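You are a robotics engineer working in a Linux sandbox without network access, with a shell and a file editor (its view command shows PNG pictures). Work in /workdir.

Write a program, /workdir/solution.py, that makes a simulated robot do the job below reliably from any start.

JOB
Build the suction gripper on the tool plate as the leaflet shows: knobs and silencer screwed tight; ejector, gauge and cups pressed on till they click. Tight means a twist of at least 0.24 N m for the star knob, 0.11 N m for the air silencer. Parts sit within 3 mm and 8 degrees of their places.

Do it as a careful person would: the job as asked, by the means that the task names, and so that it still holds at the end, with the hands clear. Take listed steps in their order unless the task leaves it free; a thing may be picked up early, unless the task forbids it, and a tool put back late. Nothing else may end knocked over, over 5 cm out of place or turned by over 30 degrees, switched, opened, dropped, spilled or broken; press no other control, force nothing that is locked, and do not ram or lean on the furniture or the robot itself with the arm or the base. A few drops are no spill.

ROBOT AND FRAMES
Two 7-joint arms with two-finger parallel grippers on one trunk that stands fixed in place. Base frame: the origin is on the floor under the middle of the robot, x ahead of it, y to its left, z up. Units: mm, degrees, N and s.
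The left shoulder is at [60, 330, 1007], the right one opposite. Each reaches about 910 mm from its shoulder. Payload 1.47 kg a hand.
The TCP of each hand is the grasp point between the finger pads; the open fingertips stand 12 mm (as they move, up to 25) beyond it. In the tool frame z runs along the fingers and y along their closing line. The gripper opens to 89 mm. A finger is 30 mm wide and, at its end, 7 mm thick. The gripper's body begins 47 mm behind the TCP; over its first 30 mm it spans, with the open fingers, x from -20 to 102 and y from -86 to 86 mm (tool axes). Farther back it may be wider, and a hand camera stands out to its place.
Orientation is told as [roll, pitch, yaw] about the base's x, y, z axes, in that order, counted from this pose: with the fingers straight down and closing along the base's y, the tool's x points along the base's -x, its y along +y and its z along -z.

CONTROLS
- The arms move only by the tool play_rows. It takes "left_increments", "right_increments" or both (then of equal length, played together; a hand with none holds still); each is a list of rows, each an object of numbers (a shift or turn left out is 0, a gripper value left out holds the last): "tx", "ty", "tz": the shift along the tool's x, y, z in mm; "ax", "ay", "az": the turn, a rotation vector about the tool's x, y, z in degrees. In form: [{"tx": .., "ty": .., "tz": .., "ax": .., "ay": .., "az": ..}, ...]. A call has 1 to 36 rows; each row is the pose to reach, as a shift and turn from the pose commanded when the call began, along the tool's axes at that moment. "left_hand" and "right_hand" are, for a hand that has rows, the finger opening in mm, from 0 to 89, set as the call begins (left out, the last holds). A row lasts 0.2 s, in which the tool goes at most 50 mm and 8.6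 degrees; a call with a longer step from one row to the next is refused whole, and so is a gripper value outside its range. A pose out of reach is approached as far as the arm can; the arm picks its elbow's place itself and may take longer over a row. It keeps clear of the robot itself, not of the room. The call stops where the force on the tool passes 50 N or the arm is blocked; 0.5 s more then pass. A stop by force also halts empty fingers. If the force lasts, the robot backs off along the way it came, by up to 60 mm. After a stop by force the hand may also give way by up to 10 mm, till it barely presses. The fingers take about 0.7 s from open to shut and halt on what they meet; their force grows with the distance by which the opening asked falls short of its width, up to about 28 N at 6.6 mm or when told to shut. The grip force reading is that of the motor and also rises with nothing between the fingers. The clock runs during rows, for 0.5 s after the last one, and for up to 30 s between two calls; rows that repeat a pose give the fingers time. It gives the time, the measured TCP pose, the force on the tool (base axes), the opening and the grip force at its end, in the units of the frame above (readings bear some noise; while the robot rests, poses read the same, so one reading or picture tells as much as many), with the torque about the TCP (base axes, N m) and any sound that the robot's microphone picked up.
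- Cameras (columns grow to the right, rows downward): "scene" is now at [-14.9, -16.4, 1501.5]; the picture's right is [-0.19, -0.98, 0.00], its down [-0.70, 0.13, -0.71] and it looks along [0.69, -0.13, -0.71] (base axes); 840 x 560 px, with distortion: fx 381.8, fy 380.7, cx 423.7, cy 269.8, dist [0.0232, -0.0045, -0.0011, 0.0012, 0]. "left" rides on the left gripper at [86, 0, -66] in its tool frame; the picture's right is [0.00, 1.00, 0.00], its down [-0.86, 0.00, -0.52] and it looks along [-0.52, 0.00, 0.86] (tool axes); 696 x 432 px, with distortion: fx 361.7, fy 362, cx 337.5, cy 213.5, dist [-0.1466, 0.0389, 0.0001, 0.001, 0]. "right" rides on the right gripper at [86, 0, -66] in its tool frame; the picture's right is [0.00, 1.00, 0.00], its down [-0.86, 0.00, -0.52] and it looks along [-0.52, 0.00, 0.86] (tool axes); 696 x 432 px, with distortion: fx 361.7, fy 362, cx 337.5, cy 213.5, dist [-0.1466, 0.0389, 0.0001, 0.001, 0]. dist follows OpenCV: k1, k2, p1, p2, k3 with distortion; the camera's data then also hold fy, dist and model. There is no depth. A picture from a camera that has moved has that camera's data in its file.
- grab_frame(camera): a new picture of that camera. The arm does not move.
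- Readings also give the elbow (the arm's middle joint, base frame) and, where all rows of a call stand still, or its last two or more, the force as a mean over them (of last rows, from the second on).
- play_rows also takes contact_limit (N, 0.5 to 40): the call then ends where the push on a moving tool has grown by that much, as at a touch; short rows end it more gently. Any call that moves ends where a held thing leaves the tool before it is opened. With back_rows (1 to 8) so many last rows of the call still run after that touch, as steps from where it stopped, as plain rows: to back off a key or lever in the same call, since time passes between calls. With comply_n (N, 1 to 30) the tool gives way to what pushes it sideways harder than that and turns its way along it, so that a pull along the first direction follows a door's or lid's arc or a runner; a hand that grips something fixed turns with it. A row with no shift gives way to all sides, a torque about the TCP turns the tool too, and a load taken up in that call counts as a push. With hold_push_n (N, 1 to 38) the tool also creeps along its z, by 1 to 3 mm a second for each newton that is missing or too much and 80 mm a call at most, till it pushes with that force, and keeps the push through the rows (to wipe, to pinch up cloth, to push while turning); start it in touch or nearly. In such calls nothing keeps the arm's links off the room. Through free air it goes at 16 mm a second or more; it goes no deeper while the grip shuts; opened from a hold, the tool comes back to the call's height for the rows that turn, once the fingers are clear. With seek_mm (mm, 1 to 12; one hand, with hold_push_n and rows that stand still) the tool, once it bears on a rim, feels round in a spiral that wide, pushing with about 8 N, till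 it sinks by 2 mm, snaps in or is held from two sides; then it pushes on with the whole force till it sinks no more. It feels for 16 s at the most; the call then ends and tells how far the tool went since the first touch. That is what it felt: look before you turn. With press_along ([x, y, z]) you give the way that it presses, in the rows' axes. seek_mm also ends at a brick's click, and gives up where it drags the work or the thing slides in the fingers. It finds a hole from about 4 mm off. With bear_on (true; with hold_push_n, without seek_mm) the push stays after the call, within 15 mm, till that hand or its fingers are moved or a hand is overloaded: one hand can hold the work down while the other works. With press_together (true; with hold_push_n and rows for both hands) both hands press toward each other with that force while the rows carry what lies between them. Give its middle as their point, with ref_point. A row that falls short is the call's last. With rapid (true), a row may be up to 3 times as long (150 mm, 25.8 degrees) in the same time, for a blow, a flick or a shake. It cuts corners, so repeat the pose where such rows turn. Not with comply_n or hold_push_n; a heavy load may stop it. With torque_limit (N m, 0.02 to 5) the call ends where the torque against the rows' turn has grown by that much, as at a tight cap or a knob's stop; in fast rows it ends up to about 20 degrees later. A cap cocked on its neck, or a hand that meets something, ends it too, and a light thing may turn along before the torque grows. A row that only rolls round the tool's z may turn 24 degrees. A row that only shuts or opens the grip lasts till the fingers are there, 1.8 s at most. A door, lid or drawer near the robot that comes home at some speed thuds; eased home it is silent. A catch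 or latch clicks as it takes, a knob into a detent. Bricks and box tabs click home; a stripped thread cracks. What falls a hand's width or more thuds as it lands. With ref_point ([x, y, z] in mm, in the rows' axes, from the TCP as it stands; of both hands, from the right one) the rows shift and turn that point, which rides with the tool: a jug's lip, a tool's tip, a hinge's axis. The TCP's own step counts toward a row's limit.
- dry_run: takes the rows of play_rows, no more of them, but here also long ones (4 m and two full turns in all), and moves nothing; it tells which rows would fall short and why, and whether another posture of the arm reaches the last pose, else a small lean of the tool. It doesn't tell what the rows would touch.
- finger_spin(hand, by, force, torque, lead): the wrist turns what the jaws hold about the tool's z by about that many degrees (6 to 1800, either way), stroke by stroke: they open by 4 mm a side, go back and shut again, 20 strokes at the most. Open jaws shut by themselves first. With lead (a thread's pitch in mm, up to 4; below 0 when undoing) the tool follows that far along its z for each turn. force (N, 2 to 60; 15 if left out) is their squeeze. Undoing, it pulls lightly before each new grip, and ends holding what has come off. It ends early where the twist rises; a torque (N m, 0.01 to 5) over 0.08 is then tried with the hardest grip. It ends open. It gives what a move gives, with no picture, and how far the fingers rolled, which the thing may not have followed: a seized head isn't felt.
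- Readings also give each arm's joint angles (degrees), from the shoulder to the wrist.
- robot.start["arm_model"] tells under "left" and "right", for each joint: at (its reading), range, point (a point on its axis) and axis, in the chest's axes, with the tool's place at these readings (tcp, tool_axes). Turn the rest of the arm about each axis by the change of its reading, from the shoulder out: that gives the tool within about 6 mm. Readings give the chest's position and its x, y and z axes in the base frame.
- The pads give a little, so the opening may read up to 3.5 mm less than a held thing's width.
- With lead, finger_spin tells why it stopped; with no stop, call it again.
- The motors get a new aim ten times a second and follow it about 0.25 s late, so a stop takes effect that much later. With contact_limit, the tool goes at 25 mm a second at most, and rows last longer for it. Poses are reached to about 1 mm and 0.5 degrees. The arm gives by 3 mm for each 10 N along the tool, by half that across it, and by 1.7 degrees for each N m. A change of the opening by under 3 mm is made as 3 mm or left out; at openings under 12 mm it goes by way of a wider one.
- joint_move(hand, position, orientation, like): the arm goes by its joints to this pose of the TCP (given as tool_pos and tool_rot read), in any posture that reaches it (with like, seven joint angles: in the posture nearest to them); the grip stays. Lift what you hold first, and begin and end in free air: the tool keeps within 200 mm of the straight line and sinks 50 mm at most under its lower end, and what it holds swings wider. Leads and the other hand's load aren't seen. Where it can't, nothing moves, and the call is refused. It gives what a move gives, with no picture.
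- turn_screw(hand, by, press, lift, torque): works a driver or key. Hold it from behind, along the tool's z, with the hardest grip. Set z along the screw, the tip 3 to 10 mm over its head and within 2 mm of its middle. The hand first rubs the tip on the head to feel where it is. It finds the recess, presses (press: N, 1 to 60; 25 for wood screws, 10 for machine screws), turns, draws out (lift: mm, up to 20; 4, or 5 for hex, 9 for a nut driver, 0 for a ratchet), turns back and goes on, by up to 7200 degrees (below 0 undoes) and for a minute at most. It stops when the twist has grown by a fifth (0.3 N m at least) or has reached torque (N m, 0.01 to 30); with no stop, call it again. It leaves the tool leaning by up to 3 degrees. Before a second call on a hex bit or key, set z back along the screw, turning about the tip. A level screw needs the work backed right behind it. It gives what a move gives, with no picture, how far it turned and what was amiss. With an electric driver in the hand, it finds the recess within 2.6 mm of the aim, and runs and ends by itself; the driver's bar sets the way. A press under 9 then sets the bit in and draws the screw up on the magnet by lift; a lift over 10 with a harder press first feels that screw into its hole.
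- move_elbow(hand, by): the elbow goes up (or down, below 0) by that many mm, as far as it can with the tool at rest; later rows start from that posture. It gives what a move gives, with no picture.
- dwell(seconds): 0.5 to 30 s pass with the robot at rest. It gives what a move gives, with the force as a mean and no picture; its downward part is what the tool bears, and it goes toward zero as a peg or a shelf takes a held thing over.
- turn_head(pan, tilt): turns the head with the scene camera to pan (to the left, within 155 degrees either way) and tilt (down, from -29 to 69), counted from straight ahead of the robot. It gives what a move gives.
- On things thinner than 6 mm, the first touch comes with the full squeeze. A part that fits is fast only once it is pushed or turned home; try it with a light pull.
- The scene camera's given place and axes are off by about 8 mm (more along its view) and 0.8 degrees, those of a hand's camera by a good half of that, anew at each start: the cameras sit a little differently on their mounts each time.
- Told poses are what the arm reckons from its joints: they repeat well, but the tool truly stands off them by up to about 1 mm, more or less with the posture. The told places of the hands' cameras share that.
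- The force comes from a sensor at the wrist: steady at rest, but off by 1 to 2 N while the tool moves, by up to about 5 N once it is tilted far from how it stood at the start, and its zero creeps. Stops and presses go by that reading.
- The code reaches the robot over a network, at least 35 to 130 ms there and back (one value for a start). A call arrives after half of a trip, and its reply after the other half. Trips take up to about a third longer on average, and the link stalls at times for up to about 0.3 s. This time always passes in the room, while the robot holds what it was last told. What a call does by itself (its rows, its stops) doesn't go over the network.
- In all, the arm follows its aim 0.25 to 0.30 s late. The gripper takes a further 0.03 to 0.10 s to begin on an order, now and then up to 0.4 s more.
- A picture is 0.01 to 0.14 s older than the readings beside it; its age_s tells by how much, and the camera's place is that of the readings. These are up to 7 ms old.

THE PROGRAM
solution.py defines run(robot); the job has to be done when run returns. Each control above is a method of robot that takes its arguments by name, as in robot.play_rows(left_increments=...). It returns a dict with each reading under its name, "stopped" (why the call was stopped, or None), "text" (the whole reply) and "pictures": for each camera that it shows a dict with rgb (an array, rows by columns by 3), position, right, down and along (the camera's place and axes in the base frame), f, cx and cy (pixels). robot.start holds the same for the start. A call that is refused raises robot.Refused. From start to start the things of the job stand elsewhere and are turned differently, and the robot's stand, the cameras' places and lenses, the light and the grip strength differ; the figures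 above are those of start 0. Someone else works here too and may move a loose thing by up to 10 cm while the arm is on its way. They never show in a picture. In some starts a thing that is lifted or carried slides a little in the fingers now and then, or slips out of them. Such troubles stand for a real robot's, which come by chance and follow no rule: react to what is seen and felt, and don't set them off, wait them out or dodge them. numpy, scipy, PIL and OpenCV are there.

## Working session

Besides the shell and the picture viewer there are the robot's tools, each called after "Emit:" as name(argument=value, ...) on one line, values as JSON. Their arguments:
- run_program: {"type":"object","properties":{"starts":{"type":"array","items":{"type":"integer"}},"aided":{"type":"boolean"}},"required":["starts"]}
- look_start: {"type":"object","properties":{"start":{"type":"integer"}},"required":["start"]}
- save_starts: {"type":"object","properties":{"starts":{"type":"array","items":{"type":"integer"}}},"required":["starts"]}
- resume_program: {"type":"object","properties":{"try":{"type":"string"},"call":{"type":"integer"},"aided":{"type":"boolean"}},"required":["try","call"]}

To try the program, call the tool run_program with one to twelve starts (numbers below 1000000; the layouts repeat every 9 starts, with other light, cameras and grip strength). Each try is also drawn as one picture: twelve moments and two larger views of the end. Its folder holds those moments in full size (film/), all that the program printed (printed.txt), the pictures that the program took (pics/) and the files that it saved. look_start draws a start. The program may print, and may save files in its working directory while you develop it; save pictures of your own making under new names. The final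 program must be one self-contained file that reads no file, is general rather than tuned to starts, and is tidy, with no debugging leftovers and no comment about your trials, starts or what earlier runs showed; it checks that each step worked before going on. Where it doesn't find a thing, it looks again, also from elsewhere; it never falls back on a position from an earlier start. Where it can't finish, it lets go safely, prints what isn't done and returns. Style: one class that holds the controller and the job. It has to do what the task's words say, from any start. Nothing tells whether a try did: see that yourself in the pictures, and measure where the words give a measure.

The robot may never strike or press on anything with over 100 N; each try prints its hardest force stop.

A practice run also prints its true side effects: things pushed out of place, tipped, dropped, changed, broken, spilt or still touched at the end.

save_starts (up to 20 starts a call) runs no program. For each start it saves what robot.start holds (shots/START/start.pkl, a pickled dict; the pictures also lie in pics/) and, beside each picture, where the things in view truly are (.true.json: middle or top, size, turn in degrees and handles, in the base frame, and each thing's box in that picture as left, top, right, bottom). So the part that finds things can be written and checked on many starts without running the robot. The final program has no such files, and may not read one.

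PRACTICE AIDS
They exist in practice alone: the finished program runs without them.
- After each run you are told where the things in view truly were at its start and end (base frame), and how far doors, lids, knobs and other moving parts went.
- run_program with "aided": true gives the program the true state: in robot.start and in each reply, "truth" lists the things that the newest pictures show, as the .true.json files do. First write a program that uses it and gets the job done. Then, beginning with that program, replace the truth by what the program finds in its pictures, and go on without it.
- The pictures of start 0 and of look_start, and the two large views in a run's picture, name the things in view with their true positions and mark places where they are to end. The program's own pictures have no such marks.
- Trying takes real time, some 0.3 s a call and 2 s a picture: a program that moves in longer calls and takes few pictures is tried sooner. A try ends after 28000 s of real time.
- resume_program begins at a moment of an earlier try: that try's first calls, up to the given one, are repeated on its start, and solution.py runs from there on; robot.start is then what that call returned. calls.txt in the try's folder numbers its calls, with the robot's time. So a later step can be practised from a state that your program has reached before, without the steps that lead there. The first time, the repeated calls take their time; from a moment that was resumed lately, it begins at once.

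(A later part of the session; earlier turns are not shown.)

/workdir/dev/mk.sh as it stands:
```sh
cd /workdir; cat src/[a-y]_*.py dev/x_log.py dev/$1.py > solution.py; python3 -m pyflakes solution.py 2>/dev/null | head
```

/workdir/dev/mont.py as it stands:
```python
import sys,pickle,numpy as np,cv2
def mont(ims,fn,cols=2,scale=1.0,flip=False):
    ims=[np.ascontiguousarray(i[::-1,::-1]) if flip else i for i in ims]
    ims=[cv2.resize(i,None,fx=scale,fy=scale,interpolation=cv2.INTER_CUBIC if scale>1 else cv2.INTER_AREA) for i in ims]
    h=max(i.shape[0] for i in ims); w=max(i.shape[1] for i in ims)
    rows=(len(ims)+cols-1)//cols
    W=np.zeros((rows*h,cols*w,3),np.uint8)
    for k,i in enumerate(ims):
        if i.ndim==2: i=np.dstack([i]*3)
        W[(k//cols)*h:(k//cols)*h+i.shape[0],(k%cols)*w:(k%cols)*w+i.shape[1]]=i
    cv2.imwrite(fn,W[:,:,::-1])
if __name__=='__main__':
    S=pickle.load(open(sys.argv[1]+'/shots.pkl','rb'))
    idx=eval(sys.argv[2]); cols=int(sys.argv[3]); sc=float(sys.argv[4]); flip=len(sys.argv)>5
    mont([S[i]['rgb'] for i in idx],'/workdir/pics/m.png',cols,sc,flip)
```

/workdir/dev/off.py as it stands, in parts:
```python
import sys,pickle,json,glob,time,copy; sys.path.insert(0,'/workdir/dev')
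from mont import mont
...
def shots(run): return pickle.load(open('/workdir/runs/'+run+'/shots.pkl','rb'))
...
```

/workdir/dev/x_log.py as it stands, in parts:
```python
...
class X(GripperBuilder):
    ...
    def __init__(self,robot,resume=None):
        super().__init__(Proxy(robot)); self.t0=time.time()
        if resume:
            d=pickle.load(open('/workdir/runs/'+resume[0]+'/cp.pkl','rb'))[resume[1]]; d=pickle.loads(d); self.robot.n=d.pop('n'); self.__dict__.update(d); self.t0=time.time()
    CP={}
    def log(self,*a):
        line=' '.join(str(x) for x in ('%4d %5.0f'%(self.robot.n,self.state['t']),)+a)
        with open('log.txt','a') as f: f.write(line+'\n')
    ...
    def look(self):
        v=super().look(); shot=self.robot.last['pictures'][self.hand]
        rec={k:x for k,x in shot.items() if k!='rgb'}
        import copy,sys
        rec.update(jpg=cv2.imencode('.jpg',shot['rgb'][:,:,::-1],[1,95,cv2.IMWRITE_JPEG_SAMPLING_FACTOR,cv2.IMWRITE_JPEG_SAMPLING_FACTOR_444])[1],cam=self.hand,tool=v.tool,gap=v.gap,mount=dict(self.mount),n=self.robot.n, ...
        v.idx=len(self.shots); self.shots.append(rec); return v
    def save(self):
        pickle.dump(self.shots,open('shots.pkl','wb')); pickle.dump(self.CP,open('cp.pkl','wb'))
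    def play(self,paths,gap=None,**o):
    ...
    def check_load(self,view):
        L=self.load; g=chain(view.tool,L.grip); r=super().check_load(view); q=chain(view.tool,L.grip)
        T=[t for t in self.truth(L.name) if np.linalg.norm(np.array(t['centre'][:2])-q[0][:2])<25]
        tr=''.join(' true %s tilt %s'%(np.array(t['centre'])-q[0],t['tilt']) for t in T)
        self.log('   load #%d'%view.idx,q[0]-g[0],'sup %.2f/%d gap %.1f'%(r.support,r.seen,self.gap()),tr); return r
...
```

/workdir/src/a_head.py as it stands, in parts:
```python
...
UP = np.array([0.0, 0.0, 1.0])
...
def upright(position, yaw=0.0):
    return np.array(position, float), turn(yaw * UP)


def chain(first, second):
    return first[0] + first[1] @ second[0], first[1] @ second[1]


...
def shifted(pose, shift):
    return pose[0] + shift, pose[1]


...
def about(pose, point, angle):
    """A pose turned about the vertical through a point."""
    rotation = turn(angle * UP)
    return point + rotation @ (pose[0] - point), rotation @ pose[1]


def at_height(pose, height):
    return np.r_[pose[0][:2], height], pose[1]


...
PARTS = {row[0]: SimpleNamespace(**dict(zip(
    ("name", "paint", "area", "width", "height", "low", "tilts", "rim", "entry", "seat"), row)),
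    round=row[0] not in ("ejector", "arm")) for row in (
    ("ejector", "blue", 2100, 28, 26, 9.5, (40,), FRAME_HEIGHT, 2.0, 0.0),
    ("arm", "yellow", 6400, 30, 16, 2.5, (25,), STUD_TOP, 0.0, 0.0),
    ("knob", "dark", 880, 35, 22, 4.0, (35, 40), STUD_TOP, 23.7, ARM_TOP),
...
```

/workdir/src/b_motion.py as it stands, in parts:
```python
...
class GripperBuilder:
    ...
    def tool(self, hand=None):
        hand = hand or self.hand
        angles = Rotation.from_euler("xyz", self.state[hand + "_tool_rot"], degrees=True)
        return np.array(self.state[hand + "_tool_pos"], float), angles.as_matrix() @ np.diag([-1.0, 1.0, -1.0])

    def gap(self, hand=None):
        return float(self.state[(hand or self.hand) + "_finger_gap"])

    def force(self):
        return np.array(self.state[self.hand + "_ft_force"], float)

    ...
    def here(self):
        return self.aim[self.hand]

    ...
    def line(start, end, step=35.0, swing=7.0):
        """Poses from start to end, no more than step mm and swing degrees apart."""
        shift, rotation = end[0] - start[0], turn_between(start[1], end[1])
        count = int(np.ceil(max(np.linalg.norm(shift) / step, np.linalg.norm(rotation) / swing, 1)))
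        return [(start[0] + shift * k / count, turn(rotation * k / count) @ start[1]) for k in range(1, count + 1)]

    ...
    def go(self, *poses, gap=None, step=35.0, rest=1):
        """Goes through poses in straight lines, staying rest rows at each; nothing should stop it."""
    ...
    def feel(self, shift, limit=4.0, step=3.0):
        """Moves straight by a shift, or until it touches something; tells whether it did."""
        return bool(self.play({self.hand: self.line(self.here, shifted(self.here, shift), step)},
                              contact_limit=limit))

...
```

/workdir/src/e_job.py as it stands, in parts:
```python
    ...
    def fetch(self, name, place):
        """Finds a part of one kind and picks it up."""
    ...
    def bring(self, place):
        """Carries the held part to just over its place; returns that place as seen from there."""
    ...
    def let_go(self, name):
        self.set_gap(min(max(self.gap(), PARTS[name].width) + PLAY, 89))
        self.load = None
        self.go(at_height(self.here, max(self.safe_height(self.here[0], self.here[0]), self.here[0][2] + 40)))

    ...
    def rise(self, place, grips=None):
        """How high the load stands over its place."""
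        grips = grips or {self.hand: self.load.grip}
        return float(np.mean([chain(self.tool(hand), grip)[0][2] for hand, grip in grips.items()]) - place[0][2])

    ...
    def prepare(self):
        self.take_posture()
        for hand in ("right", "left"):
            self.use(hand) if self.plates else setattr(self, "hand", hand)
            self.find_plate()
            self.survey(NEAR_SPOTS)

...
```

Emit:
run_program(starts=[5,6,7,8], aided=true)

```text
start 5: the program ran to its end; ended at 454 s after 357 calls; force stops 0; side effects: none; picture: runs/023_start5/film.png
truly, at the start (base frame, mm): cup arm middle [674.0, 141.0, 778.0], turned 17.0 degrees; guide bush middle [585.0, -191.0, 748.0], turned 103.0 degrees; coil spring middle [563.0, -114.0, 753.0], turned 82.0 degrees; guide bush middle [573.0, -273.0, 748.0], turned 56.0 degrees; coil spring middle [743.0, -263.0, 753.0], turned 54.0 degrees; cup arm middle [681.0, 245.0, 778.0], turned -4.0 degrees; guide bush middle [530.0, -284.0, 748.0], turned 58.0 degrees; coil spring middle [629.0, -267.0, 753.0], turned 100.0 degrees; guide bush middle [571.0, -378.0, 748.0], turned 96.0 degrees; coil spring middle [631.0, -429.0, 753.0], turned 93.0 degrees; star knob middle [544.0, 335.0, 751.0], turned 95.0 degrees; suction cup middle [712.0, -161.0, 760.0], turned 108.0 degrees; suction cup middle [690.0, -347.0, 760.0], turned 93.0 degrees; star knob middle [576.0, 396.0, 751.0], turned 74.0 degrees; suction cup middle [817.0, -121.0, 760.0], turned 107.0 degrees; suction cup middle [765.0, -359.0, 760.0], turned 61.0 degrees
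truly, at the end (base frame, mm): cup arm middle [677.0, 140.0, 778.0], turned 17.0 degrees; guide bush middle [585.0, -191.0, 748.0], turned 103.0 degrees; coil spring middle [563.0, -114.0, 753.0], turned 82.0 degrees; guide bush middle [697.0, -348.0, 748.0], turned 50.0 degrees; coil spring middle [744.0, -260.0, 753.0], turned 48.0 degrees; cup arm middle [681.0, 245.0, 778.0], turned -4.0 degrees; guide bush middle [660.0, -97.0, 748.0], turned 34.0 degrees; coil spring middle [646.0, -272.0, 748.0], turned 68.0 degrees; guide bush middle [571.0, -378.0, 748.0], turned 96.0 degrees; coil spring middle [645.0, -399.0, 749.0], turned 144.0 degrees; star knob middle [608.0, 375.0, 751.0], turned -167.0 degrees; suction cup middle [847.0, -275.0, 761.0], turned 152.0 degrees; suction cup middle [626.0, -342.0, 760.0], turned -26.0 degrees; star knob middle [642.0, 430.0, 751.0], turned 155.0 degrees; suction cup middle [817.0, -121.0, 760.0], turned 107.0 degrees; suction cup middle [673.0, -267.0, 761.0], turned -168.0 degrees

start 6: the program ran to its end; ended at 432 s after 333 calls; force stops 0; side effects: sg bush1 on the floor; picture: runs/023_start6/film.png
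truly, at the start (base frame, mm): cup arm middle [638.0, 132.0, 778.0], turned -10.0 degrees; guide bush middle [599.0, -76.0, 748.0], turned 63.0 degrees; coil spring middle [531.0, -65.0, 753.0], turned 50.0 degrees; guide bush middle [653.0, -142.0, 748.0], turned 79.0 degrees; coil spring middle [549.0, -166.0, 753.0], turned 88.0 degrees; cup arm middle [731.0, 219.0, 778.0], turned 1.0 degrees; guide bush middle [584.0, -204.0, 748.0], turned 116.0 degrees; coil spring middle [702.0, -203.0, 753.0], turned 84.0 degrees; guide bush middle [539.0, -372.0, 748.0], turned 72.0 degrees; coil spring middle [555.0, -278.0, 753.0], turned 118.0 degrees; star knob middle [533.0, 296.0, 751.0], turned 118.0 degrees; suction cup middle [715.0, -147.0, 760.0], turned 103.0 degrees; suction cup middle [701.0, -258.0, 760.0], turned 90.0 degrees; star knob middle [716.0, 285.0, 751.0], turned 77.0 degrees; suction cup middle [804.0, -239.0, 760.0], turned 107.0 degrees; suction cup middle [743.0, -343.0, 760.0], turned 70.0 degrees
truly, at the end (base frame, mm): cup arm middle [640.0, 131.0, 778.0], turned -9.0 degrees; guide bush middle [599.0, -76.0, 748.0], turned 63.0 degrees; coil spring middle [656.0, -258.0, 749.0], turned 35.0 degrees; coil spring middle [549.0, -166.0, 753.0], turned 88.0 degrees; cup arm middle [731.0, 219.0, 778.0], turned 1.0 degrees; guide bush middle [584.0, -204.0, 748.0], turned 116.0 degrees; coil spring middle [749.0, -148.0, 749.0], turned -20.0 degrees; guide bush middle [679.0, -401.0, 748.0], turned 53.0 degrees; coil spring middle [555.0, -278.0, 753.0], turned 118.0 degrees; star knob middle [494.0, 392.0, 751.0], turned -132.0 degrees; suction cup middle [715.0, -147.0, 760.0], turned 103.0 degrees; suction cup middle [759.0, -541.0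, 760.0], turned 77.0 degrees; star knob middle [738.0, 363.0, 751.0], turned -56.0 degrees; suction cup middle [611.0, -325.0, 760.0], turned -59.0 degrees; suction cup middle [725.0, -344.0, 759.0], turned 27.0 degrees; vacuum ejector middle [586.0, 375.0, 754.0], turned -54.0 degrees

start 7: the program ran to its end; ended at 451 s after 345 calls; force stops 0; side effects: none; picture: runs/023_start7/film.png
truly, at the start (base frame, mm): cup arm middle [719.0, 122.0, 778.0], turned 18.0 degrees; guide bush middle [638.0, -168.0, 748.0], turned 74.0 degrees; coil spring middle [725.0, -136.0, 753.0], turned 92.0 degrees; guide bush middle [570.0, -157.0, 748.0], turned 74.0 degrees; coil spring middle [602.0, -255.0, 753.0], turned 76.0 degrees; cup arm middle [696.0, 241.0, 778.0], turned 2.0 degrees; guide bush middle [525.0, -281.0, 748.0], turned 100.0 degrees; coil spring middle [575.0, -205.0, 753.0], turned 118.0 degrees; guide bush middle [561.0, -352.0, 748.0], turned 80.0 degrees; coil spring middle [568.0, -310.0, 753.0], turned 59.0 degrees; star knob middle [598.0, 329.0, 751.0], turned 74.0 degrees; suction cup middle [705.0, -203.0, 760.0], turned 91.0 degrees; suction cup middle [687.0, -273.0, 760.0], turned 80.0 degrees; star knob middle [584.0, 390.0, 751.0], turned 106.0 degrees; suction cup middle [773.0, -221.0, 760.0], turned 92.0 degrees; suction cup middle [701.0, -368.0, 760.0], turned 116.0 degrees
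truly, at the end (base frame, mm): cup arm middle [719.0, 122.0, 778.0], turned 18.0 degrees; guide bush middle [638.0, -168.0, 748.0], turned 74.0 degrees; coil spring middle [725.0, -136.0, 753.0], turned 92.0 degrees; guide bush middle [680.0, -276.0, 748.0], turned -43.0 degrees; coil spring middle [740.0, -328.0, 749.0], turned 9.0 degrees; cup arm middle [589.0, 247.0, 778.0], turned 47.0 degrees; guide bush middle [666.0, -380.0, 748.0], turned 77.0 degrees; coil spring middle [614.0, -34.0, 749.0], turned 170.0 degrees; guide bush middle [561.0, -352.0, 748.0], turned 80.0 degrees; coil spring middle [568.0, -310.0, 753.0], turned 59.0 degrees; star knob middle [553.0, 272.0, 751.0], turned -133.0 degrees; suction cup middle [705.0, -203.0, 760.0], turned 91.0 degrees; suction cup middle [738.0, -398.0, 761.0], turned -82.0 degrees; star knob middle [655.0, 444.0, 751.0], turned 100.0 degrees; suction cup middle [796.0, -171.0, 761.0], turned -70.0 degrees; suction cup middle [736.0, -284.0, 761.0], turned -28.0 degrees
Trouble no ejector was found that could be picked up

start 8: the program ran to its end; ended at 549 s after 398 calls; force stops 0; side effects: none; picture: runs/023_start8/film.png
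truly, at the start (base frame, mm): cup arm middle [686.0, 136.0, 778.0], turned 16.0 degrees; guide bush middle [543.0, -136.0, 748.0], turned 80.0 degrees; coil spring middle [643.0, -145.0, 753.0], turned 80.0 degrees; guide bush middle [558.0, -273.0, 748.0], turned 108.0 degrees; coil spring middle [522.0, -223.0, 753.0], turned 57.0 degrees; cup arm middle [701.0, 243.0, 778.0], turned 2.0 degrees; guide bush middle [520.0, -269.0, 748.0], turned 82.0 degrees; coil spring middle [648.0, -326.0, 753.0], turned 86.0 degrees; guide bush middle [686.0, -364.0, 748.0], turned 101.0 degrees; coil spring middle [564.0, -337.0, 753.0], turned 75.0 degrees; star knob middle [525.0, 259.0, 751.0], turned 69.0 degrees; suction cup middle [744.0, -144.0, 760.0], turned 82.0 degrees; suction cup middle [584.0, -196.0, 760.0], turned 78.0 degrees; star knob middle [580.0, 396.0, 751.0], turned 84.0 degrees; suction cup middle [690.0, -251.0, 760.0], turned 108.0 degrees; suction cup middle [785.0, -309.0, 760.0], turned 56.0 degrees
truly, at the end (base frame, mm): cup arm middle [686.0, 136.0, 778.0], turned 16.0 degrees; guide bush middle [581.0, -170.0, 748.0], turned 79.0 degrees; coil spring middle [755.0, -88.0, 753.0], turned 155.0 degrees; guide bush middle [629.0, -336.0, 748.0], turned 132.0 degrees; coil spring middle [522.0, -223.0, 753.0], turned 57.0 degrees; cup arm middle [704.0, 238.0, 778.0], turned 3.0 degrees; guide bush middle [520.0, -269.0, 748.0], turned 82.0 degrees; coil spring middle [648.0, -326.0, 753.0], turned 86.0 degrees; guide bush middle [686.0, -364.0, 748.0], turned 101.0 degrees; coil spring middle [622.0, -313.0, 753.0], turned -24.0 degrees; star knob middle [599.0, 282.0, 751.0], turned -37.0 degrees; suction cup middle [744.0, -144.0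, 760.0], turned 82.0 degrees; suction cup middle [682.0, -231.0, 760.0], turned 79.0 degrees; star knob middle [622.0, 430.0, 751.0], turned 84.0 degrees; suction cup middle [827.0, -90.0, 761.0], turned 100.0 degrees; suction cup middle [601.0, -411.0, 760.0], turned 57.0 degrees
Trouble no gauge was found that could be picked up
```

```bash
cd /workdir; ls runs/023_start5; grep -h "LANDED" runs/023_start*/log.txt | awk '{$1="";$2="";print}' | sort -k3,3 -k5,5n; grep -c "held thing" runs/023_start*/log.txt
```

```text
calls.txt
cp.pkl
film
film.png
log.txt
pics
printed.txt
shots.pkl
solution.py
  LANDED #47 arm h 55 off [ 1.4 -1.1] z 778.0 tilt 0
  LANDED #55 arm h 55 off [ 0.2 -0.6] z 778.0 tilt 0
  LANDED #64 arm h 55 off [ 3.4 -4.4] z 778.0 tilt 0
  LANDED #49 arm h 110 off [ 2.2 -1.2] z 778.0 tilt 0
  LANDED #69 bush h 55 off [-3. 2.] z 748.0 tilt 0
  LANDED #75 bush h 55 off [ 0. 54.] z 748.0 tilt 180
  LANDED #67 bush h 110 off [-808. -117.] z 10.0 tilt 93
  LANDED #72 bush h 110 off [-1. 9.] z 748.0 tilt 0
  LANDED #74 bush h 110 off [-20. 73.] z 748.0 tilt 0
  LANDED #80 bush h 110 off [ 6. 10.] z 748.0 tilt 0
  LANDED #84 bush h 110 off [1. 0.] z 748.0 tilt 0
  LANDED #89 bush h 110 off [ 29. -66.] z 748.0 tilt 0
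  LANDED #52 cup h 55 off [-29. 65.] z 760.0 tilt 180
  LANDED #54 cup h 55 off [-50. 64.] z 760.0 tilt 180
  LANDED #69 cup h 55 off [ 1. -1.] z 760.0 tilt 0
  LANDED #70 cup h 55 off [56. 45.] z 761.0 tilt 87
  LANDED #79 cup h 55 off [ 2. -1.] z 760.0 tilt 0
  LANDED #57 cup h 110 off [-49. 85.] z 760.0 tilt 180
  LANDED #59 cup h 110 off [-69. 104.] z 761.0 tilt 87
  LANDED #60 cup h 110 off [ 36. 105.] z 761.0 tilt 87
  LANDED #62 cup h 110 off [-16. 14.] z 759.0 tilt 62
  LANDED #64 cup h 110 off [-29. -96.] z 761.0 tilt 87
  LANDED #65 cup h 110 off [ -4. 105.] z 761.0 tilt 87
  LANDED #74 cup h 110 off [ 87. 181.] z 761.0 tilt 87
  LANDED? #42 ejector
  LANDED? #42 ejector
  LANDED? #59 ejector
  LANDED? #29 gauge
  LANDED? #30 gauge
  LANDED? #32 gauge
  LANDED #22 knob h 55 off [-22. 69.] z 751.0 tilt 180
  LANDED #27 knob h 55 off [ 19. -48.] z 751.0 tilt 180
  LANDED #19 knob h 110 off [ -9. -41.] z 758.0 tilt 151
  LANDED #20 knob h 110 off [28. 45.] z 751.0 tilt 180
  LANDED #20 knob h 110 off [6. 3.] z 751.0 tilt 0
  LANDED #24 knob h 110 off [75. 21.] z 751.0 tilt 180
  LANDED #25 knob h 110 off [ 28. -35.] z 751.0 tilt 180
  LANDED #27 knob h 110 off [-2. 53.] z 751.0 tilt 180
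  LANDED? #34 silencer
  LANDED? #35 silencer
  LANDED? #37 silencer
  LANDED? #54 silencer
  LANDED #79 spring h 55 off [ 5. 11.] z 749.0 tilt 90
  LANDED #85 spring h 55 off [0. 2.] z 749.0 tilt 90
  LANDED #94 spring h 55 off [ 22. -43.] z 753.0 tilt 180
  LANDED #99 spring h 55 off [95. 62.] z 753.0 tilt 180
  LANDED #77 spring h 110 off [-64. 52.] z 749.0 tilt 90
  LANDED #82 spring h 110 off [-44. 12.] z 749.0 tilt 90
  LANDED #84 spring h 110 off [ 6. -2.] z 748.0 tilt 90
  LANDED #90 spring h 110 off [160. -98.] z 749.0 tilt 90
runs/023_start5/log.txt:0
runs/023_start6/log.txt:0
runs/023_start7/log.txt:0
runs/023_start8/log.txt:0
```

```bash
cd /workdir; cat > dev/m2.py <<'E'
"""python3 dev/m2.py '[(run,idx),...]' cols scale [x0 y0 x1 y1]"""
import sys,pickle,cv2,numpy as np; sys.path.insert(0,'/workdir/dev')
from mont import mont
C={}; ims=[]
for r,i in eval(sys.argv[1]):
    if r not in C: C[r]=pickle.load(open('/workdir/runs/'+r+'/shots.pkl','rb'))
    im=cv2.imdecode(C[r][i]['jpg'],1)[:,:,::-1].copy()
    if len(sys.argv)>4: a=list(map(int,sys.argv[4:8])); im=im[a[1]:a[3],a[0]:a[2]].copy()
    im=(255*(im/255.)**0.75).astype(np.uint8)
    cv2.putText(im,'%s %d'%(r[-1],i),(3,16),0,0.55,(255,0,255),2); ims.append(im)
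mont(ims,'/workdir/pics/m.png',int(sys.argv[2]),float(sys.argv[3]))
E
grep "LANDED\|DROP" runs/023_start*/log.txt | grep -v "cup\|spring\|bush\|arm" | cut -c10-120
python3 - <<'E'
import re,glob,os
L=[]
for f in sorted(glob.glob('runs/023_start*/log.txt')):
    for l in open(f):
        m=re.search(r'LANDED\? #(\d+)',l)
        if m: L.append((f.split('/')[1],int(m[1])+1))
os.system('python3 dev/m2.py "%s" 3 0.85'%L)
E
```

```text
start5/log.txt:  51    74 DROP knob h 110 at [580. 330.]
start5/log.txt:  53    76    LANDED #20 knob h 110 off [28. 45.] z 751.0 tilt 180
start5/log.txt:  73   100 DROP knob h 110 at [580. 410.]
start5/log.txt:  75   101    LANDED #25 knob h 110 off [ 28. -35.] z 751.0 tilt 180
start5/log.txt:  95   125 DROP gauge h 110 at [740. 410.]
start5/log.txt:  97   127    LANDED? #30 gauge
start5/log.txt: 115   150 DROP silencer h 110 at [740. 370.]
start5/log.txt: 117   153    LANDED? #35 silencer
start5/log.txt: 149   195 DROP ejector h 110 at [740. 350.]
start5/log.txt: 151   198    LANDED? #42 ejector
start6/log.txt:  54    76 DROP knob h 55 at [580. 310.]
start6/log.txt:  56    79    LANDED #22 knob h 55 off [-22.  69.] z 751.0 tilt 180
start6/log.txt:  76   104 DROP knob h 110 at [740. 310.]
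start6/log.txt:  78   106    LANDED #27 knob h 110 off [-2. 53.] z 751.0 tilt 180
start6/log.txt:  98   132 DROP gauge h 110 at [580. 290.]
start6/log.txt: 100   135    LANDED? #32 gauge
start6/log.txt: 120   159 DROP silencer h 55 at [740. 290.]
start6/log.txt: 122   161    LANDED? #37 silencer
start6/log.txt: 142   188 DROP ejector h 110 at [660. 410.]
start6/log.txt: 144   192    LANDED? #42 ejector
start7/log.txt:  50    71 DROP knob h 110 at [580. 310.]
start7/log.txt:  52    73    LANDED #19 knob h 110 off [ -9. -41.] z 758.0 tilt 151
start7/log.txt:  72    98 DROP knob h 110 at [580. 410.]
start7/log.txt:  74    99    LANDED #24 knob h 110 off [75. 21.] z 751.0 tilt 180
start7/log.txt:  94   123 DROP gauge h 110 at [580. 350.]
start7/log.txt:  96   125    LANDED? #29 gauge
start7/log.txt: 116   152 DROP silencer h 55 at [580. 350.]
start7/log.txt: 118   155    LANDED? #34 silencer
start8/log.txt:  53    78 DROP knob h 110 at [580. 310.]
start8/log.txt:  55    80    LANDED #20 knob h 110 off [6. 3.] z 751.0 tilt 0
start8/log.txt:  85   118 DROP knob h 55 at [580. 330.]
start8/log.txt:  87   120    LANDED #27 knob h 55 off [ 19. -48.] z 751.0 tilt 180
start8/log.txt: 181   262 DROP silencer h 110 at [580. 330.]
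start8/log.txt: 183   264    LANDED? #54 silencer
start8/log.txt: 203   292 DROP ejector h 110 at [700. 350.]
start8/log.txt: 205   295    LANDED? #59 ejector
```

View /workdir/pics/m.png

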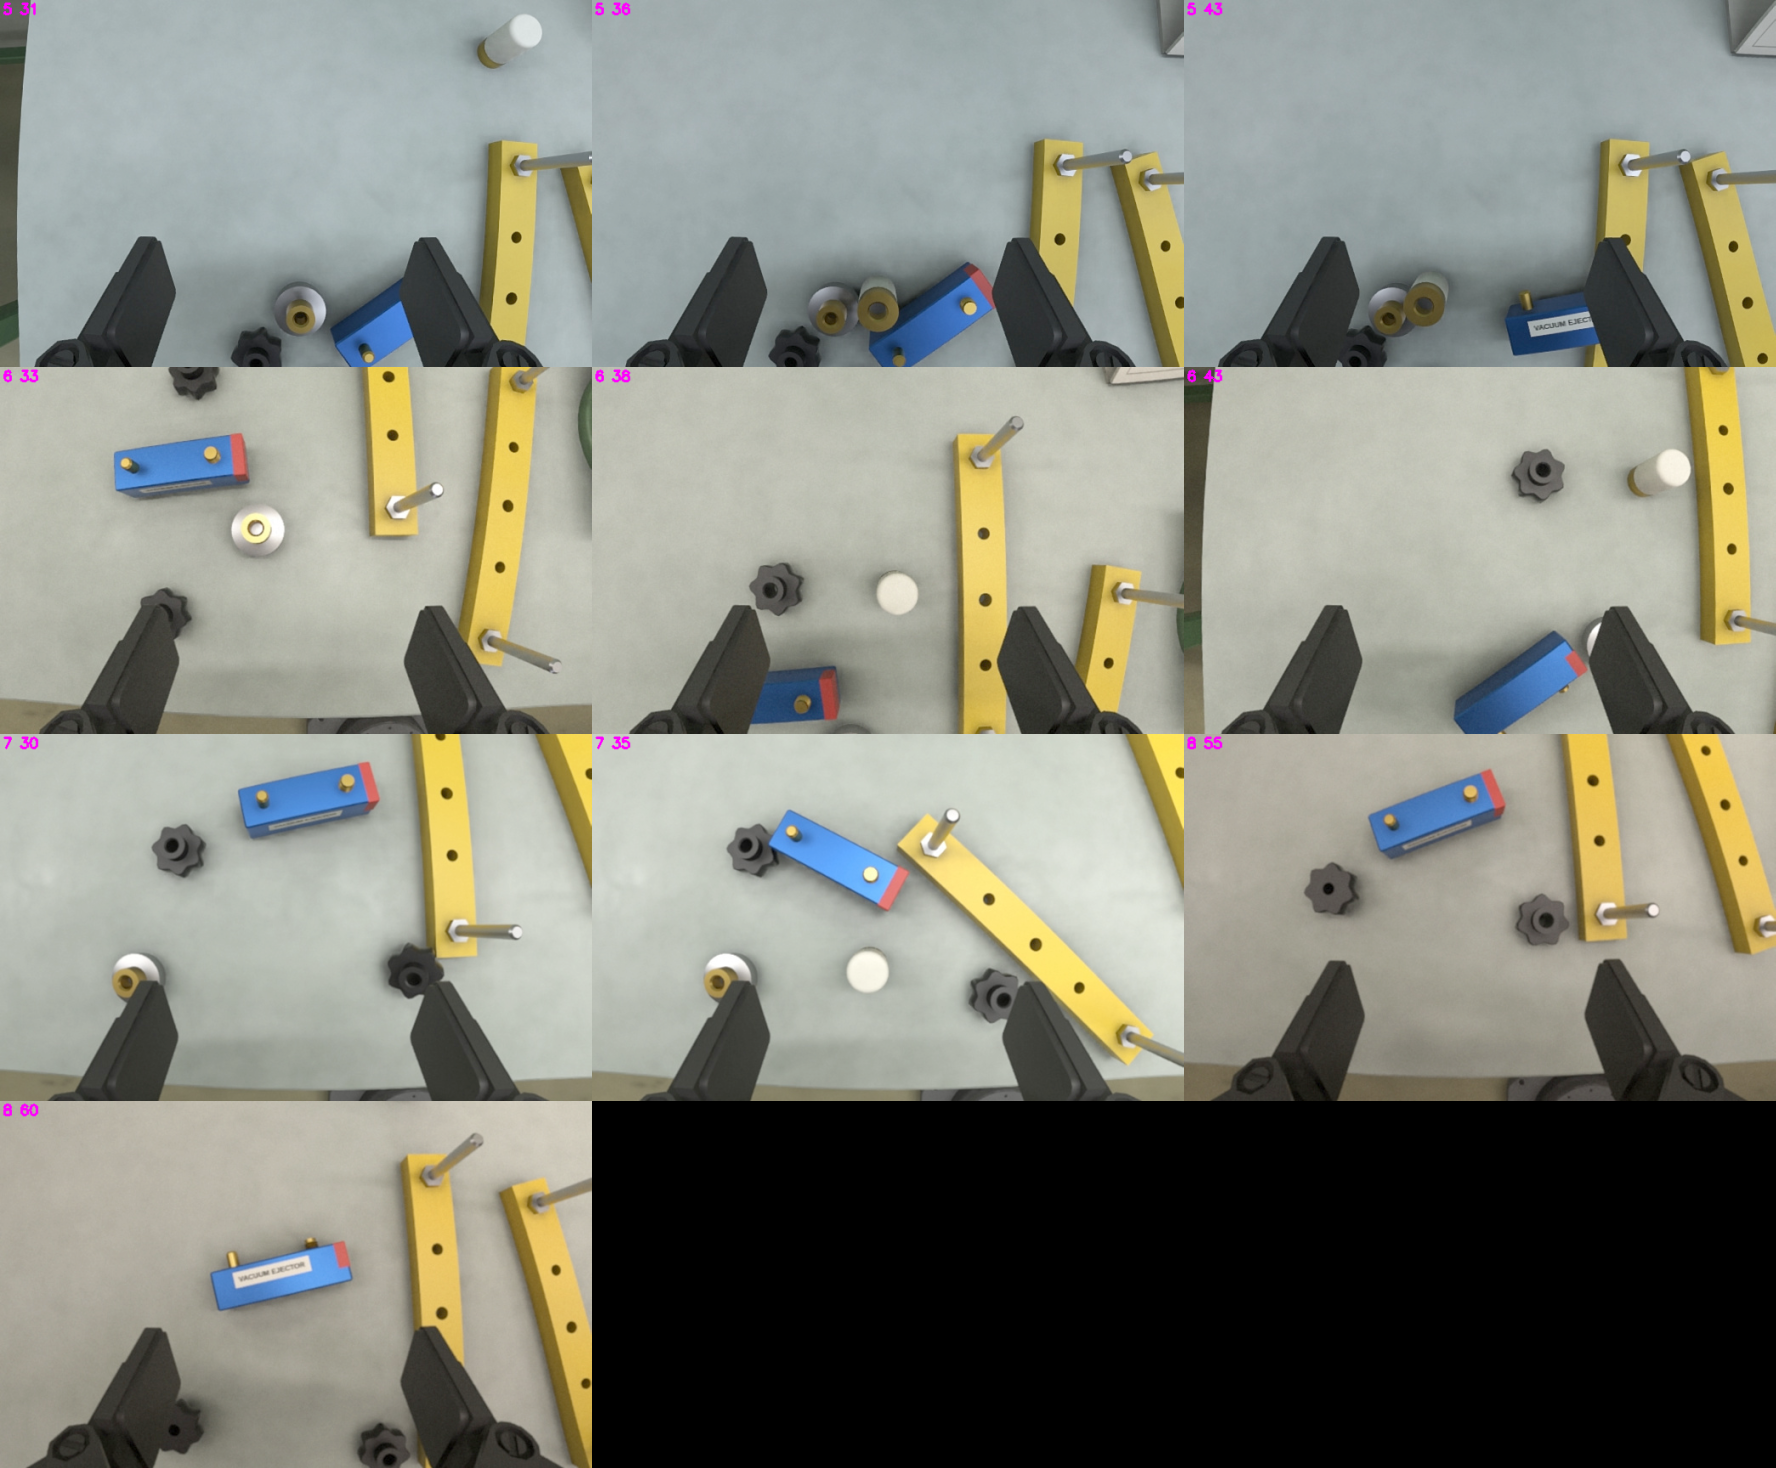

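```bash
cd /workdir; cat > dev/x8.py <<'E'
def rub(j,place,r,yaw,depth):
    c=shifted(j.here,-depth*UP)
    path=[c]+[shifted(about(c,place[0],yaw*np.sin(a/2)),r*np.array([np.cos(a),np.sin(a),0])) for a in np.linspace(0,4*np.pi,21)]+[c,c]
    j.play({j.hand:path})
def run(robot):
    j=X(robot)
    try:
        j.prepare()
        for name,spot,offs in (('arm',upright([-70,0,0],-90),[(0,0),(.6,0),(-.6,0),(0,.6),(0,-.6)]),('knob',upright([-70,0,16],-90),[(0,0),(1.2,0),(-1.2,0),(0,1.2),(2.2,0),(-2.2,0),(0,-2.2)])):
            j.fetch(name,chain(j.plate,spot)); place=j.bring(chain(j.plate,spot)); top=j.here; zero=j.force()
            def st(tag):
                q=chain(j.tool(),j.load.grip); j.log('   ',tag,q[0]-place[0],'F',j.force()-zero,'gap',j.gap(),j.state['stopped'] and j.state['stopped'][:90])
            for method in ('rub','seek'):
                for o in offs:
                    j.log('TRIAL',name,method,o)
                    j.go(shifted(top,np.r_[o,0]))
                    j.play({j.hand:j.line(j.here,shifted(j.here,-(PARTS[name].rim-PARTS[name].seat+6)*UP),3)},contact_limit=6)
                    if j.rise(place)<2 and name=='arm': j.go(top); continue
                    if method=='rub':
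                        rub(j,place,1.0,0.7*(name=='arm'),5); st('rub1')
                        if name=='knob' and j.rise(place)>8.8: rub(j,place,2.0,0,0); st('rub2')
                    else:
                        t=j.state['t']
                        j.play({j.hand:[j.here]*3},hold_push_n=8,seek_mm=3,press_along=(j.here[1].T@-UP).tolist()); st('seek %.1fs'%(j.state['t']-t))
                        j.aim[j.hand]=j.tool()
                    j.go(at_height(j.here,top[0][2])); j.go(top)
                    if o==offs[-1]: j.check_load(j.look())
            if name=='arm':
                j.go(top); j.feel(-32*UP,6); rub(j,place,1.0,0.7,5); j.feel(-14*UP,6); st('final'); j.let_go(name); j.fitted.append((name,spot))
    except Exception: traceback.print_exc(file=__import__('sys').stdout)
    finally: j.save()
E
sh dev/mk.sh x8
```

```text
(no output)
```

Emit:
run_program(starts=[4,5], aided=true)

```text
start 4: the program ran to its end; ended at 437 s after 197 calls; force stops 0; side effects: sg knob0 is still touched; picture: runs/024_start4/film.png
truly, at the start (base frame, mm): cup arm middle [732.0, 144.0, 778.0], turned -4.0 degrees; guide bush middle [625.0, -95.0, 748.0], turned 120.0 degrees; coil spring middle [621.0, -211.0, 753.0], turned 121.0 degrees; guide bush middle [593.0, -146.0, 748.0], turned 100.0 degrees; coil spring middle [555.0, -143.0, 753.0], turned 67.0 degrees; cup arm middle [828.0, 246.0, 778.0], turned 5.0 degrees; guide bush middle [512.0, -328.0, 748.0], turned 95.0 degrees; coil spring middle [648.0, -318.0, 753.0], turned 74.0 degrees; guide bush middle [597.0, -285.0, 748.0], turned 106.0 degrees; coil spring middle [599.0, -352.0, 753.0], turned 65.0 degrees; star knob middle [594.0, 269.0, 751.0], turned 121.0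 degrees; suction cup middle [698.0, -154.0, 760.0], turned 94.0 degrees; suction cup middle [697.0, -255.0, 760.0], turned 80.0 degrees; star knob middle [521.0, 332.0, 751.0], turned 87.0 degrees; suction cup middle [786.0, -200.0, 760.0], turned 91.0 degrees; suction cup middle [740.0, -358.0, 760.0], turned 77.0 degrees
truly, at the end (base frame, mm): cup arm middle [640.0, -20.0, 823.0], turned -90.0 degrees; guide bush middle [625.0, -95.0, 748.0], turned 120.0 degrees; coil spring middle [621.0, -211.0, 753.0], turned 121.0 degrees; guide bush middle [593.0, -146.0, 748.0], turned 100.0 degrees; coil spring middle [555.0, -143.0, 753.0], turned 67.0 degrees; cup arm middle [828.0, 246.0, 778.0], turned 5.0 degrees; guide bush middle [512.0, -328.0, 748.0], turned 95.0 degrees; coil spring middle [648.0, -318.0, 753.0], turned 74.0 degrees; guide bush middle [597.0, -285.0, 748.0], turned 106.0 degrees; coil spring middle [599.0, -352.0, 753.0], turned 65.0 degrees; star knob middle [640.0, -20.0, 819.0], turned 142.0 degrees; suction cup middle [698.0, -154.0, 760.0], turned 94.0 degrees; suction cup middle [697.0, -255.0, 760.0], turned 80.0 degrees; star knob middle [521.0, 332.0, 751.0], turned 87.0 degrees; suction cup middle [786.0, -200.0, 760.0], turned 91.0 degrees; suction cup middle [740.0, -358.0, 760.0], turned 77.0 degrees

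start 5: the program ran to its end; ended at 401 s after 190 calls; force stops 0; side effects: sg knob0 is still touched; picture: runs/024_start5/film.png
truly, at the start (base frame, mm): cup arm middle [674.0, 141.0, 778.0], turned 17.0 degrees; guide bush middle [585.0, -191.0, 748.0], turned 103.0 degrees; coil spring middle [563.0, -114.0, 753.0], turned 82.0 degrees; guide bush middle [573.0, -273.0, 748.0], turned 56.0 degrees; coil spring middle [743.0, -263.0, 753.0], turned 54.0 degrees; cup arm middle [681.0, 245.0, 778.0], turned -4.0 degrees; guide bush middle [530.0, -284.0, 748.0], turned 58.0 degrees; coil spring middle [629.0, -267.0, 753.0], turned 100.0 degrees; guide bush middle [571.0, -378.0, 748.0], turned 96.0 degrees; coil spring middle [631.0, -429.0, 753.0], turned 93.0 degrees; star knob middle [544.0, 335.0, 751.0], turned 95.0 degrees; suction cup middle [712.0, -161.0, 760.0], turned 108.0 degrees; suction cup middle [690.0, -347.0, 760.0], turned 93.0 degrees; star knob middle [576.0, 396.0, 751.0], turned 74.0 degrees; suction cup middle [817.0, -121.0, 760.0], turned 107.0 degrees; suction cup middle [765.0, -359.0, 760.0], turned 61.0 degrees
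truly, at the end (base frame, mm): cup arm middle [674.0, 141.0, 778.0], turned 17.0 degrees; guide bush middle [585.0, -191.0, 748.0], turned 103.0 degrees; coil spring middle [563.0, -114.0, 753.0], turned 82.0 degrees; guide bush middle [573.0, -273.0, 748.0], turned 56.0 degrees; coil spring middle [743.0, -263.0, 753.0], turned 54.0 degrees; cup arm middle [640.0, -20.0, 823.0], turned -90.0 degrees; guide bush middle [530.0, -284.0, 748.0], turned 58.0 degrees; coil spring middle [629.0, -267.0, 753.0], turned 100.0 degrees; guide bush middle [571.0, -378.0, 748.0], turned 96.0 degrees; coil spring middle [631.0, -429.0, 753.0], turned 93.0 degrees; star knob middle [641.0, -20.0, 826.0], turned 114.0 degrees; suction cup middle [712.0, -161.0, 760.0], turned 108.0 degrees; suction cup middle [690.0, -347.0, 760.0], turned 93.0 degrees; suction cup middle [817.0, -121.0, 760.0], turned 107.0 degrees; suction cup middle [765.0, -359.0, 760.0], turned 61.0 degrees; vacuum ejector middle [672.0, 333.0, 759.0], turned -55.0 degrees
```

```bash
cd /workdir; for s in 4 5; do grep -v "notice\|cal \|free" runs/024_start$s/log.txt | cut -c11-200 | sed 's/ gap [0-9.]*//; s/ None//' | tr -s ' ' | awk '/TRIAL/{printf "\n"} {printf "%s |", substr($0,1,150)}' ; echo; done | sed 's/touch \(\[[^]]*\]\) F \[[^]]*\]/T\1/g' | cut -c1-420
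```

```text
 pick arm (732.8 144.1 740.0 y-4 t0) hd -4 tilt 25 room 27.1  | load #18 [0.2 0.5 0. ] sup 0.99/147 true [-0.7 -0.9 37.1] tilt 0 | load #19 [-0.1 -0. -0. ] sup 0.99/147 true [-1.1 0.6 37.5] tilt 0 | measure #19 [-0. -0.5 0. ] 0.0 hd -90 |
 TRIAL arm rub (0, 0) |
 TRIAL arm rub (0.6, 0) | T[ 0.1 -0.5 10.4] | rub1 [-0.1 -0. 4.9] F [-2.6 -0.8 -0.1] |
 TRIAL arm rub (-0.6, 0) | T[-0.3 -0. 0.1] |
 TRIAL arm rub (0, 0.6) |
 TRIAL arm rub (0, -0.6) | T[-0. -0.4 9.8] | rub1 [-0. -0.3 6. ] F [-0.1 1.3 -0.2] | load #20 [0. 0. 0.] sup 1.00/147 true [-1.1 -0.1 37.3] tilt 0 |
 TRIAL arm seek (0, 0) |
 TRIAL arm seek (0.6, 0) | T[ 0.1 -0.4 10.7] | ! ['the left tool went since the first touch: [-1.1, 0.6, -0.5]'] | seek 17.8s [-0.3 -0.1 -0.6] F [16.4 -4.1 4.7] |
 TRIAL arm seek (-0.6, 0) | T[-1. 0.4 21.8] | ! ['the left tool went since the first touch: [0.1, -1.1, -1.1]'] | seek 18.6s [-0.2 -0.7 -1.7] F [5.1 0.7 6.6] |
 TRIAL arm seek (0, 0.6) | T[-0.8 0.6 10.8] | ! ['the left tool went since the first touch: [0.8, 0.5, -11.6]', 'stopped in row 3 (left hand): it sank and bears again, or is held from two sides;  | seek 6.6s [ 0. 0.1 -1.4] F [ 0.4 -1.2 1.3] stopped in row 3 (left hand): it sank and bears again, or is held from two sides; the comm |
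 TRIAL arm seek (0, -0.6) | T[ 0.3 -0.3 9.3] | ! ['the left tool went since the first touch: [-0.1, 0.6, -0.7]'] | seek 17.7s [ 0.3 0.1 -1.5] F [-10.5 -3.2 9.9] | load #21 [ 0. -0.1 -0. ] sup 0.96/147 true [-1. -0.5 38.7] tilt 1 | T[ 0.3 1.2 20.1] | final [0.2 0.6 2.4] F [-1. -1.9 0.5] | pick knob (594.5 269.7 740.4 y-20 t0) hd -7 tilt 35 room 30.6  | load #24 [ 0.1 0.6 -0. ] sup 0.73/112 true [-0.4 -0.7 10.6] tilt 0
 TRIAL knob rub (0, 0) | T[-0.1 -0.1 7.8] | rub1 [ 0.1 -0.1 7.8] F [-3.3 2. 7.8] |
 TRIAL knob rub (1.2, 0) | T[-0.1 -0.1 7.8] | rub1 [ 0. -0.1 7.8] F [-6.3 2.4 8.1] |
 TRIAL knob rub (-1.2, 0) | T[-0. 0.1 8.1] | rub1 [-0.1 0. 8.1] F [-0.9 0.7 7.6] |
 TRIAL knob rub (0, 1.2) | T[-0. 0.1 8.5] | rub1 [-0.1 0.1 8.5] F [-2.6 -1. 7.6] |
 TRIAL knob rub (2.2, 0) | T[0.3 0.1 8.1] | rub1 [0.4 0. 8.1] F [-8.8 2.7 8.7] |
 TRIAL knob rub (-2.2, 0) | T[-0.1 0.2 8.6] | rub1 [-0.1 0.2 8.6] F [1.4 0.4 6.6] |
 TRIAL knob rub (0, -2.2) | T[-0. 0.1 9.7] | rub1 [-0.1 -0. 9.6] F [-6.8 5.6 8.1] | rub2 [-0.1 0. 9.6] F [-5.5 4.7 7.9] | load #26 [0.7 0. 0. ] sup 0.68/109 true [-1.4 -0.5 8.1] tilt 0 |
 TRIAL knob seek (0, 0) | T[1.2 0.1 9.6] | ! ['the left tool went since the first touch: [-1.0, 0.3, 0.2]', 'stopped in row 3 (left hand): it sank and bears again, or is held from two sides; t | seek 6.1s [0.4 0. 9.9] F [1. 0.2 0.9] stopped in row 3 (left hand): it sank and bears again, or is held from two sides; the comm |
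 TRIAL knob seek (1.2, 0) | T[ 1.7 0.1 10.6] | ! ['the left tool went since the first touch: [-1.6, 0.7, -0.5]'] | seek 17.2s [ 1.7 0.5 10.4] F [ 0. -2.2 7.9] |
 TRIAL knob seek (-1.2, 0) | T[ 1.7 0.6 10.5] | ! ['the left tool went since the first touch: [-1.4, 0.4, -0.3]'] | seek 17.2s [ 1.5 0.4 10.4] F [ 2.6 -2.3 8.4] |
 TRIAL knob seek (0, 1.2) | T[ 1.6 0.5 10.5] | ! ['the left tool went since the first touch: [-0.9, 0.4, -0.1]', 'stopped in row 3 (left hand): it sank and bears again, or is held from two sides;  | seek 4.3s [ 1.5 0.3 10.5] F [ 0.5 -0.6 0.7] stopped in row 3 (left hand): it sank and bears again, or is held from two sides; the comm |
 TRIAL knob seek (2.2, 0) | T[2. 0.6 9.7] | ! ['the left tool went since the first touch: [-0.4, -0.1, -0.2]'] | seek 17.2s [2.1 0.6 9.6] F [ 0.6 -1.4 9.4] |
 TRIAL knob seek (-2.2, 0) | T[2. 0.6 9.6] | ! ['the left tool went since the first touch: [-0.3, -0.1, -0.2]'] | seek 17.3s [2.4 0.3 9.6] F [ 0.1 -2.3 8.8] |
 TRIAL knob seek (0, -2.2) | T[2.2 0.2 9.7] | ! ['the left tool went since the first touch: [0.5, -0.2, -0.4]'] | seek 17.2s [2. 0.5 9.1] F [11.6 -9.5 5.3] | load #27 [-1.6 -0.2 0. ] sup 0.71/107 true [-1.1 -0.8 8.6] tilt 0 |
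 pick arm (680.0 245.7 740.4 y-3 t0) hd -3 tilt 25 room 12.7  | load #18 [0.8 0.1 0. ] sup 1.00/146 true [-0.6 -0.3 37. ] tilt 0 | load #19 [-0.1 -0. 0. ] sup 1.00/146 true [ 0.1 0. 36.3] tilt 0 | measure #19 [ 0.1 -0.1 0. ] 0.0 hd -90 |
 TRIAL arm rub (0, 0) |
 TRIAL arm rub (0.6, 0) |
 TRIAL arm rub (-0.6, 0) |
 TRIAL arm rub (0, 0.6) |
 TRIAL arm rub (0, -0.6) | T[ 0.4 -0.6 10.9] | rub1 [-0.1 -0.5 6.5] F [ 0.4 1.5 -0.1] | load #20 [ 0. -0. -0.] sup 1.00/146 true [ 0.1 0.1 37.2] tilt 0 |
 TRIAL arm seek (0, 0) |
 TRIAL arm seek (0.6, 0) |
 TRIAL arm seek (-0.6, 0) |
 TRIAL arm seek (0, 0.6) |
 TRIAL arm seek (0, -0.6) | T[ 0.1 -0.7 11. ] | ! ['the left tool went since the first touch: [-0.2, 0.5, -1.1]'] | seek 17.8s [ 0.1 -0.6 -0.1] F [ 7.4 -8.6 6.4] | load #21 [-0. 0.1 -0. ] sup 1.00/145 true [-0.2 0.1 37. ] tilt 1 | T[-0.9 0.5 20.1] | T[ 0.2 -0. 10.8] | final [ 0.2 -0. 10.8] F [ 0.6 -0.2 1.6] stopped in row 5 (left hand): the force on the tool changed by as much as was asked; the c | pick knob (543.3 3
 TRIAL knob rub (0, 0) | T[-0. 0.1 7.6] | rub1 [0. 0.1 7.6] F [-3.2 2. 7.6] |
 TRIAL knob rub (1.2, 0) | T[-0.5 0. 7.9] | rub1 [-0.4 -0. 7.9] F [-8.4 2.5 6.3] |
 TRIAL knob rub (-1.2, 0) | T[-0.9 0.1 7.9] | rub1 [-1. 0.1 7.8] F [-3.9 3.1 4.6] |
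 TRIAL knob rub (0, 1.2) | T[-0.7 0. 8.2] | rub1 [-0.7 0. 8.2] F [-5.2 0.6 3.3] |
 TRIAL knob rub (2.2, 0) | T[ 3.2 -0.2 10.7] | rub1 [ 4.2 -0.9 10.7] F [-0.3 0.2 6.5] | rub2 [ 4.8 -1.9 10.8] F [ 1.8 -1.2 5.7] |
 TRIAL knob rub (-2.2, 0) | T[-0.9 -0. 8. ] | rub1 [-0.8 -0.1 8.1] F [-1.3 1.6 7.1] |
 TRIAL knob rub (0, -2.2) | T[0.6 0.3 8.6] | rub1 [0.6 0.2 8.5] F [-4.2 4.7 5.3] | load #26 [-0.1 -0.1 0. ] sup 0.76/114 true [-0.5 -0.1 9.9] tilt 0 |
 TRIAL knob seek (0, 0) | T[0.4 0.1 8.7] | ! ['the left tool went since the first touch: [-0.2, 0.2, -0.3]'] | seek 17.2s [0.5 0.1 8.3] F [ 4.5 -0.2 7.7] |
 TRIAL knob seek (1.2, 0) | T[0.5 0. 8.4] | ! ['the left tool went since the first touch: [-0.3, 0.0, -0.3]'] | seek 17.2s [ 0.5 -0.2 8. ] F [-6.2 0. 7.9] |
 TRIAL knob seek (-1.2, 0) | T[ 0.4 -0.2 8. ] | ! ['the left tool went since the first touch: [-0.2, 0.0, -0.1]', 'stopped in row 3 (left hand): it sank and bears again, or is held from two sides;  | seek 6.7s [ 0.5 -0.2 8. ] F [ 0. -1. 0.4] stopped in row 3 (left hand): it sank and bears again, or is held from two sides; the comm |
 TRIAL knob seek (0, 1.2) | T[ 0.3 -0. 8.2] | ! ['the left tool went since the first touch: [0.0, -0.1, -0.4]'] | seek 17.2s [ 0.3 -0. 7.9] F [ 3.1 -4. -0.5] |
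 TRIAL knob seek (2.2, 0) | T[ 2.5 2.6 10.2] | ! ['the left tool went since the first touch: [-3.6, -2.3, -2.3]', 'stopped in row 3 (left hand): it sank and bears again, or is held from two sides; | seek 8.6s [0. 0.1 7.8] F [ 0.9 -0.1 0.2] stopped in row 3 (left hand): it sank and bears again, or is held from two sides; the comm |
 TRIAL knob seek (-2.2, 0) | T[-0.2 0. 8.1] | ! ['the left tool went since the first touch: [-0.1, 0.1, -0.4]'] | seek 17.2s [0. 0.1 7.7] F [ 3.8 -4.1 2.6] |
 TRIAL knob seek (0, -2.2) | T[-0.5 0.4 8.5] | ! ['the left tool went since the first touch: [0.4, -0.3, 0.1]', 'stopped in row 3 (left hand): it sank and bears again, or is held from two sides; t | seek 15.3s [-0.2 0.3 8.3] F [-1.5 -0.4 0.7] stopped in row 3 (left hand): it sank and bears again, or is held from two sides; the comm | load #27 [ 0.8 0.1 -0. ] sup 0.76/115 true [-0.5 0. 9.9] tilt 1 |
```

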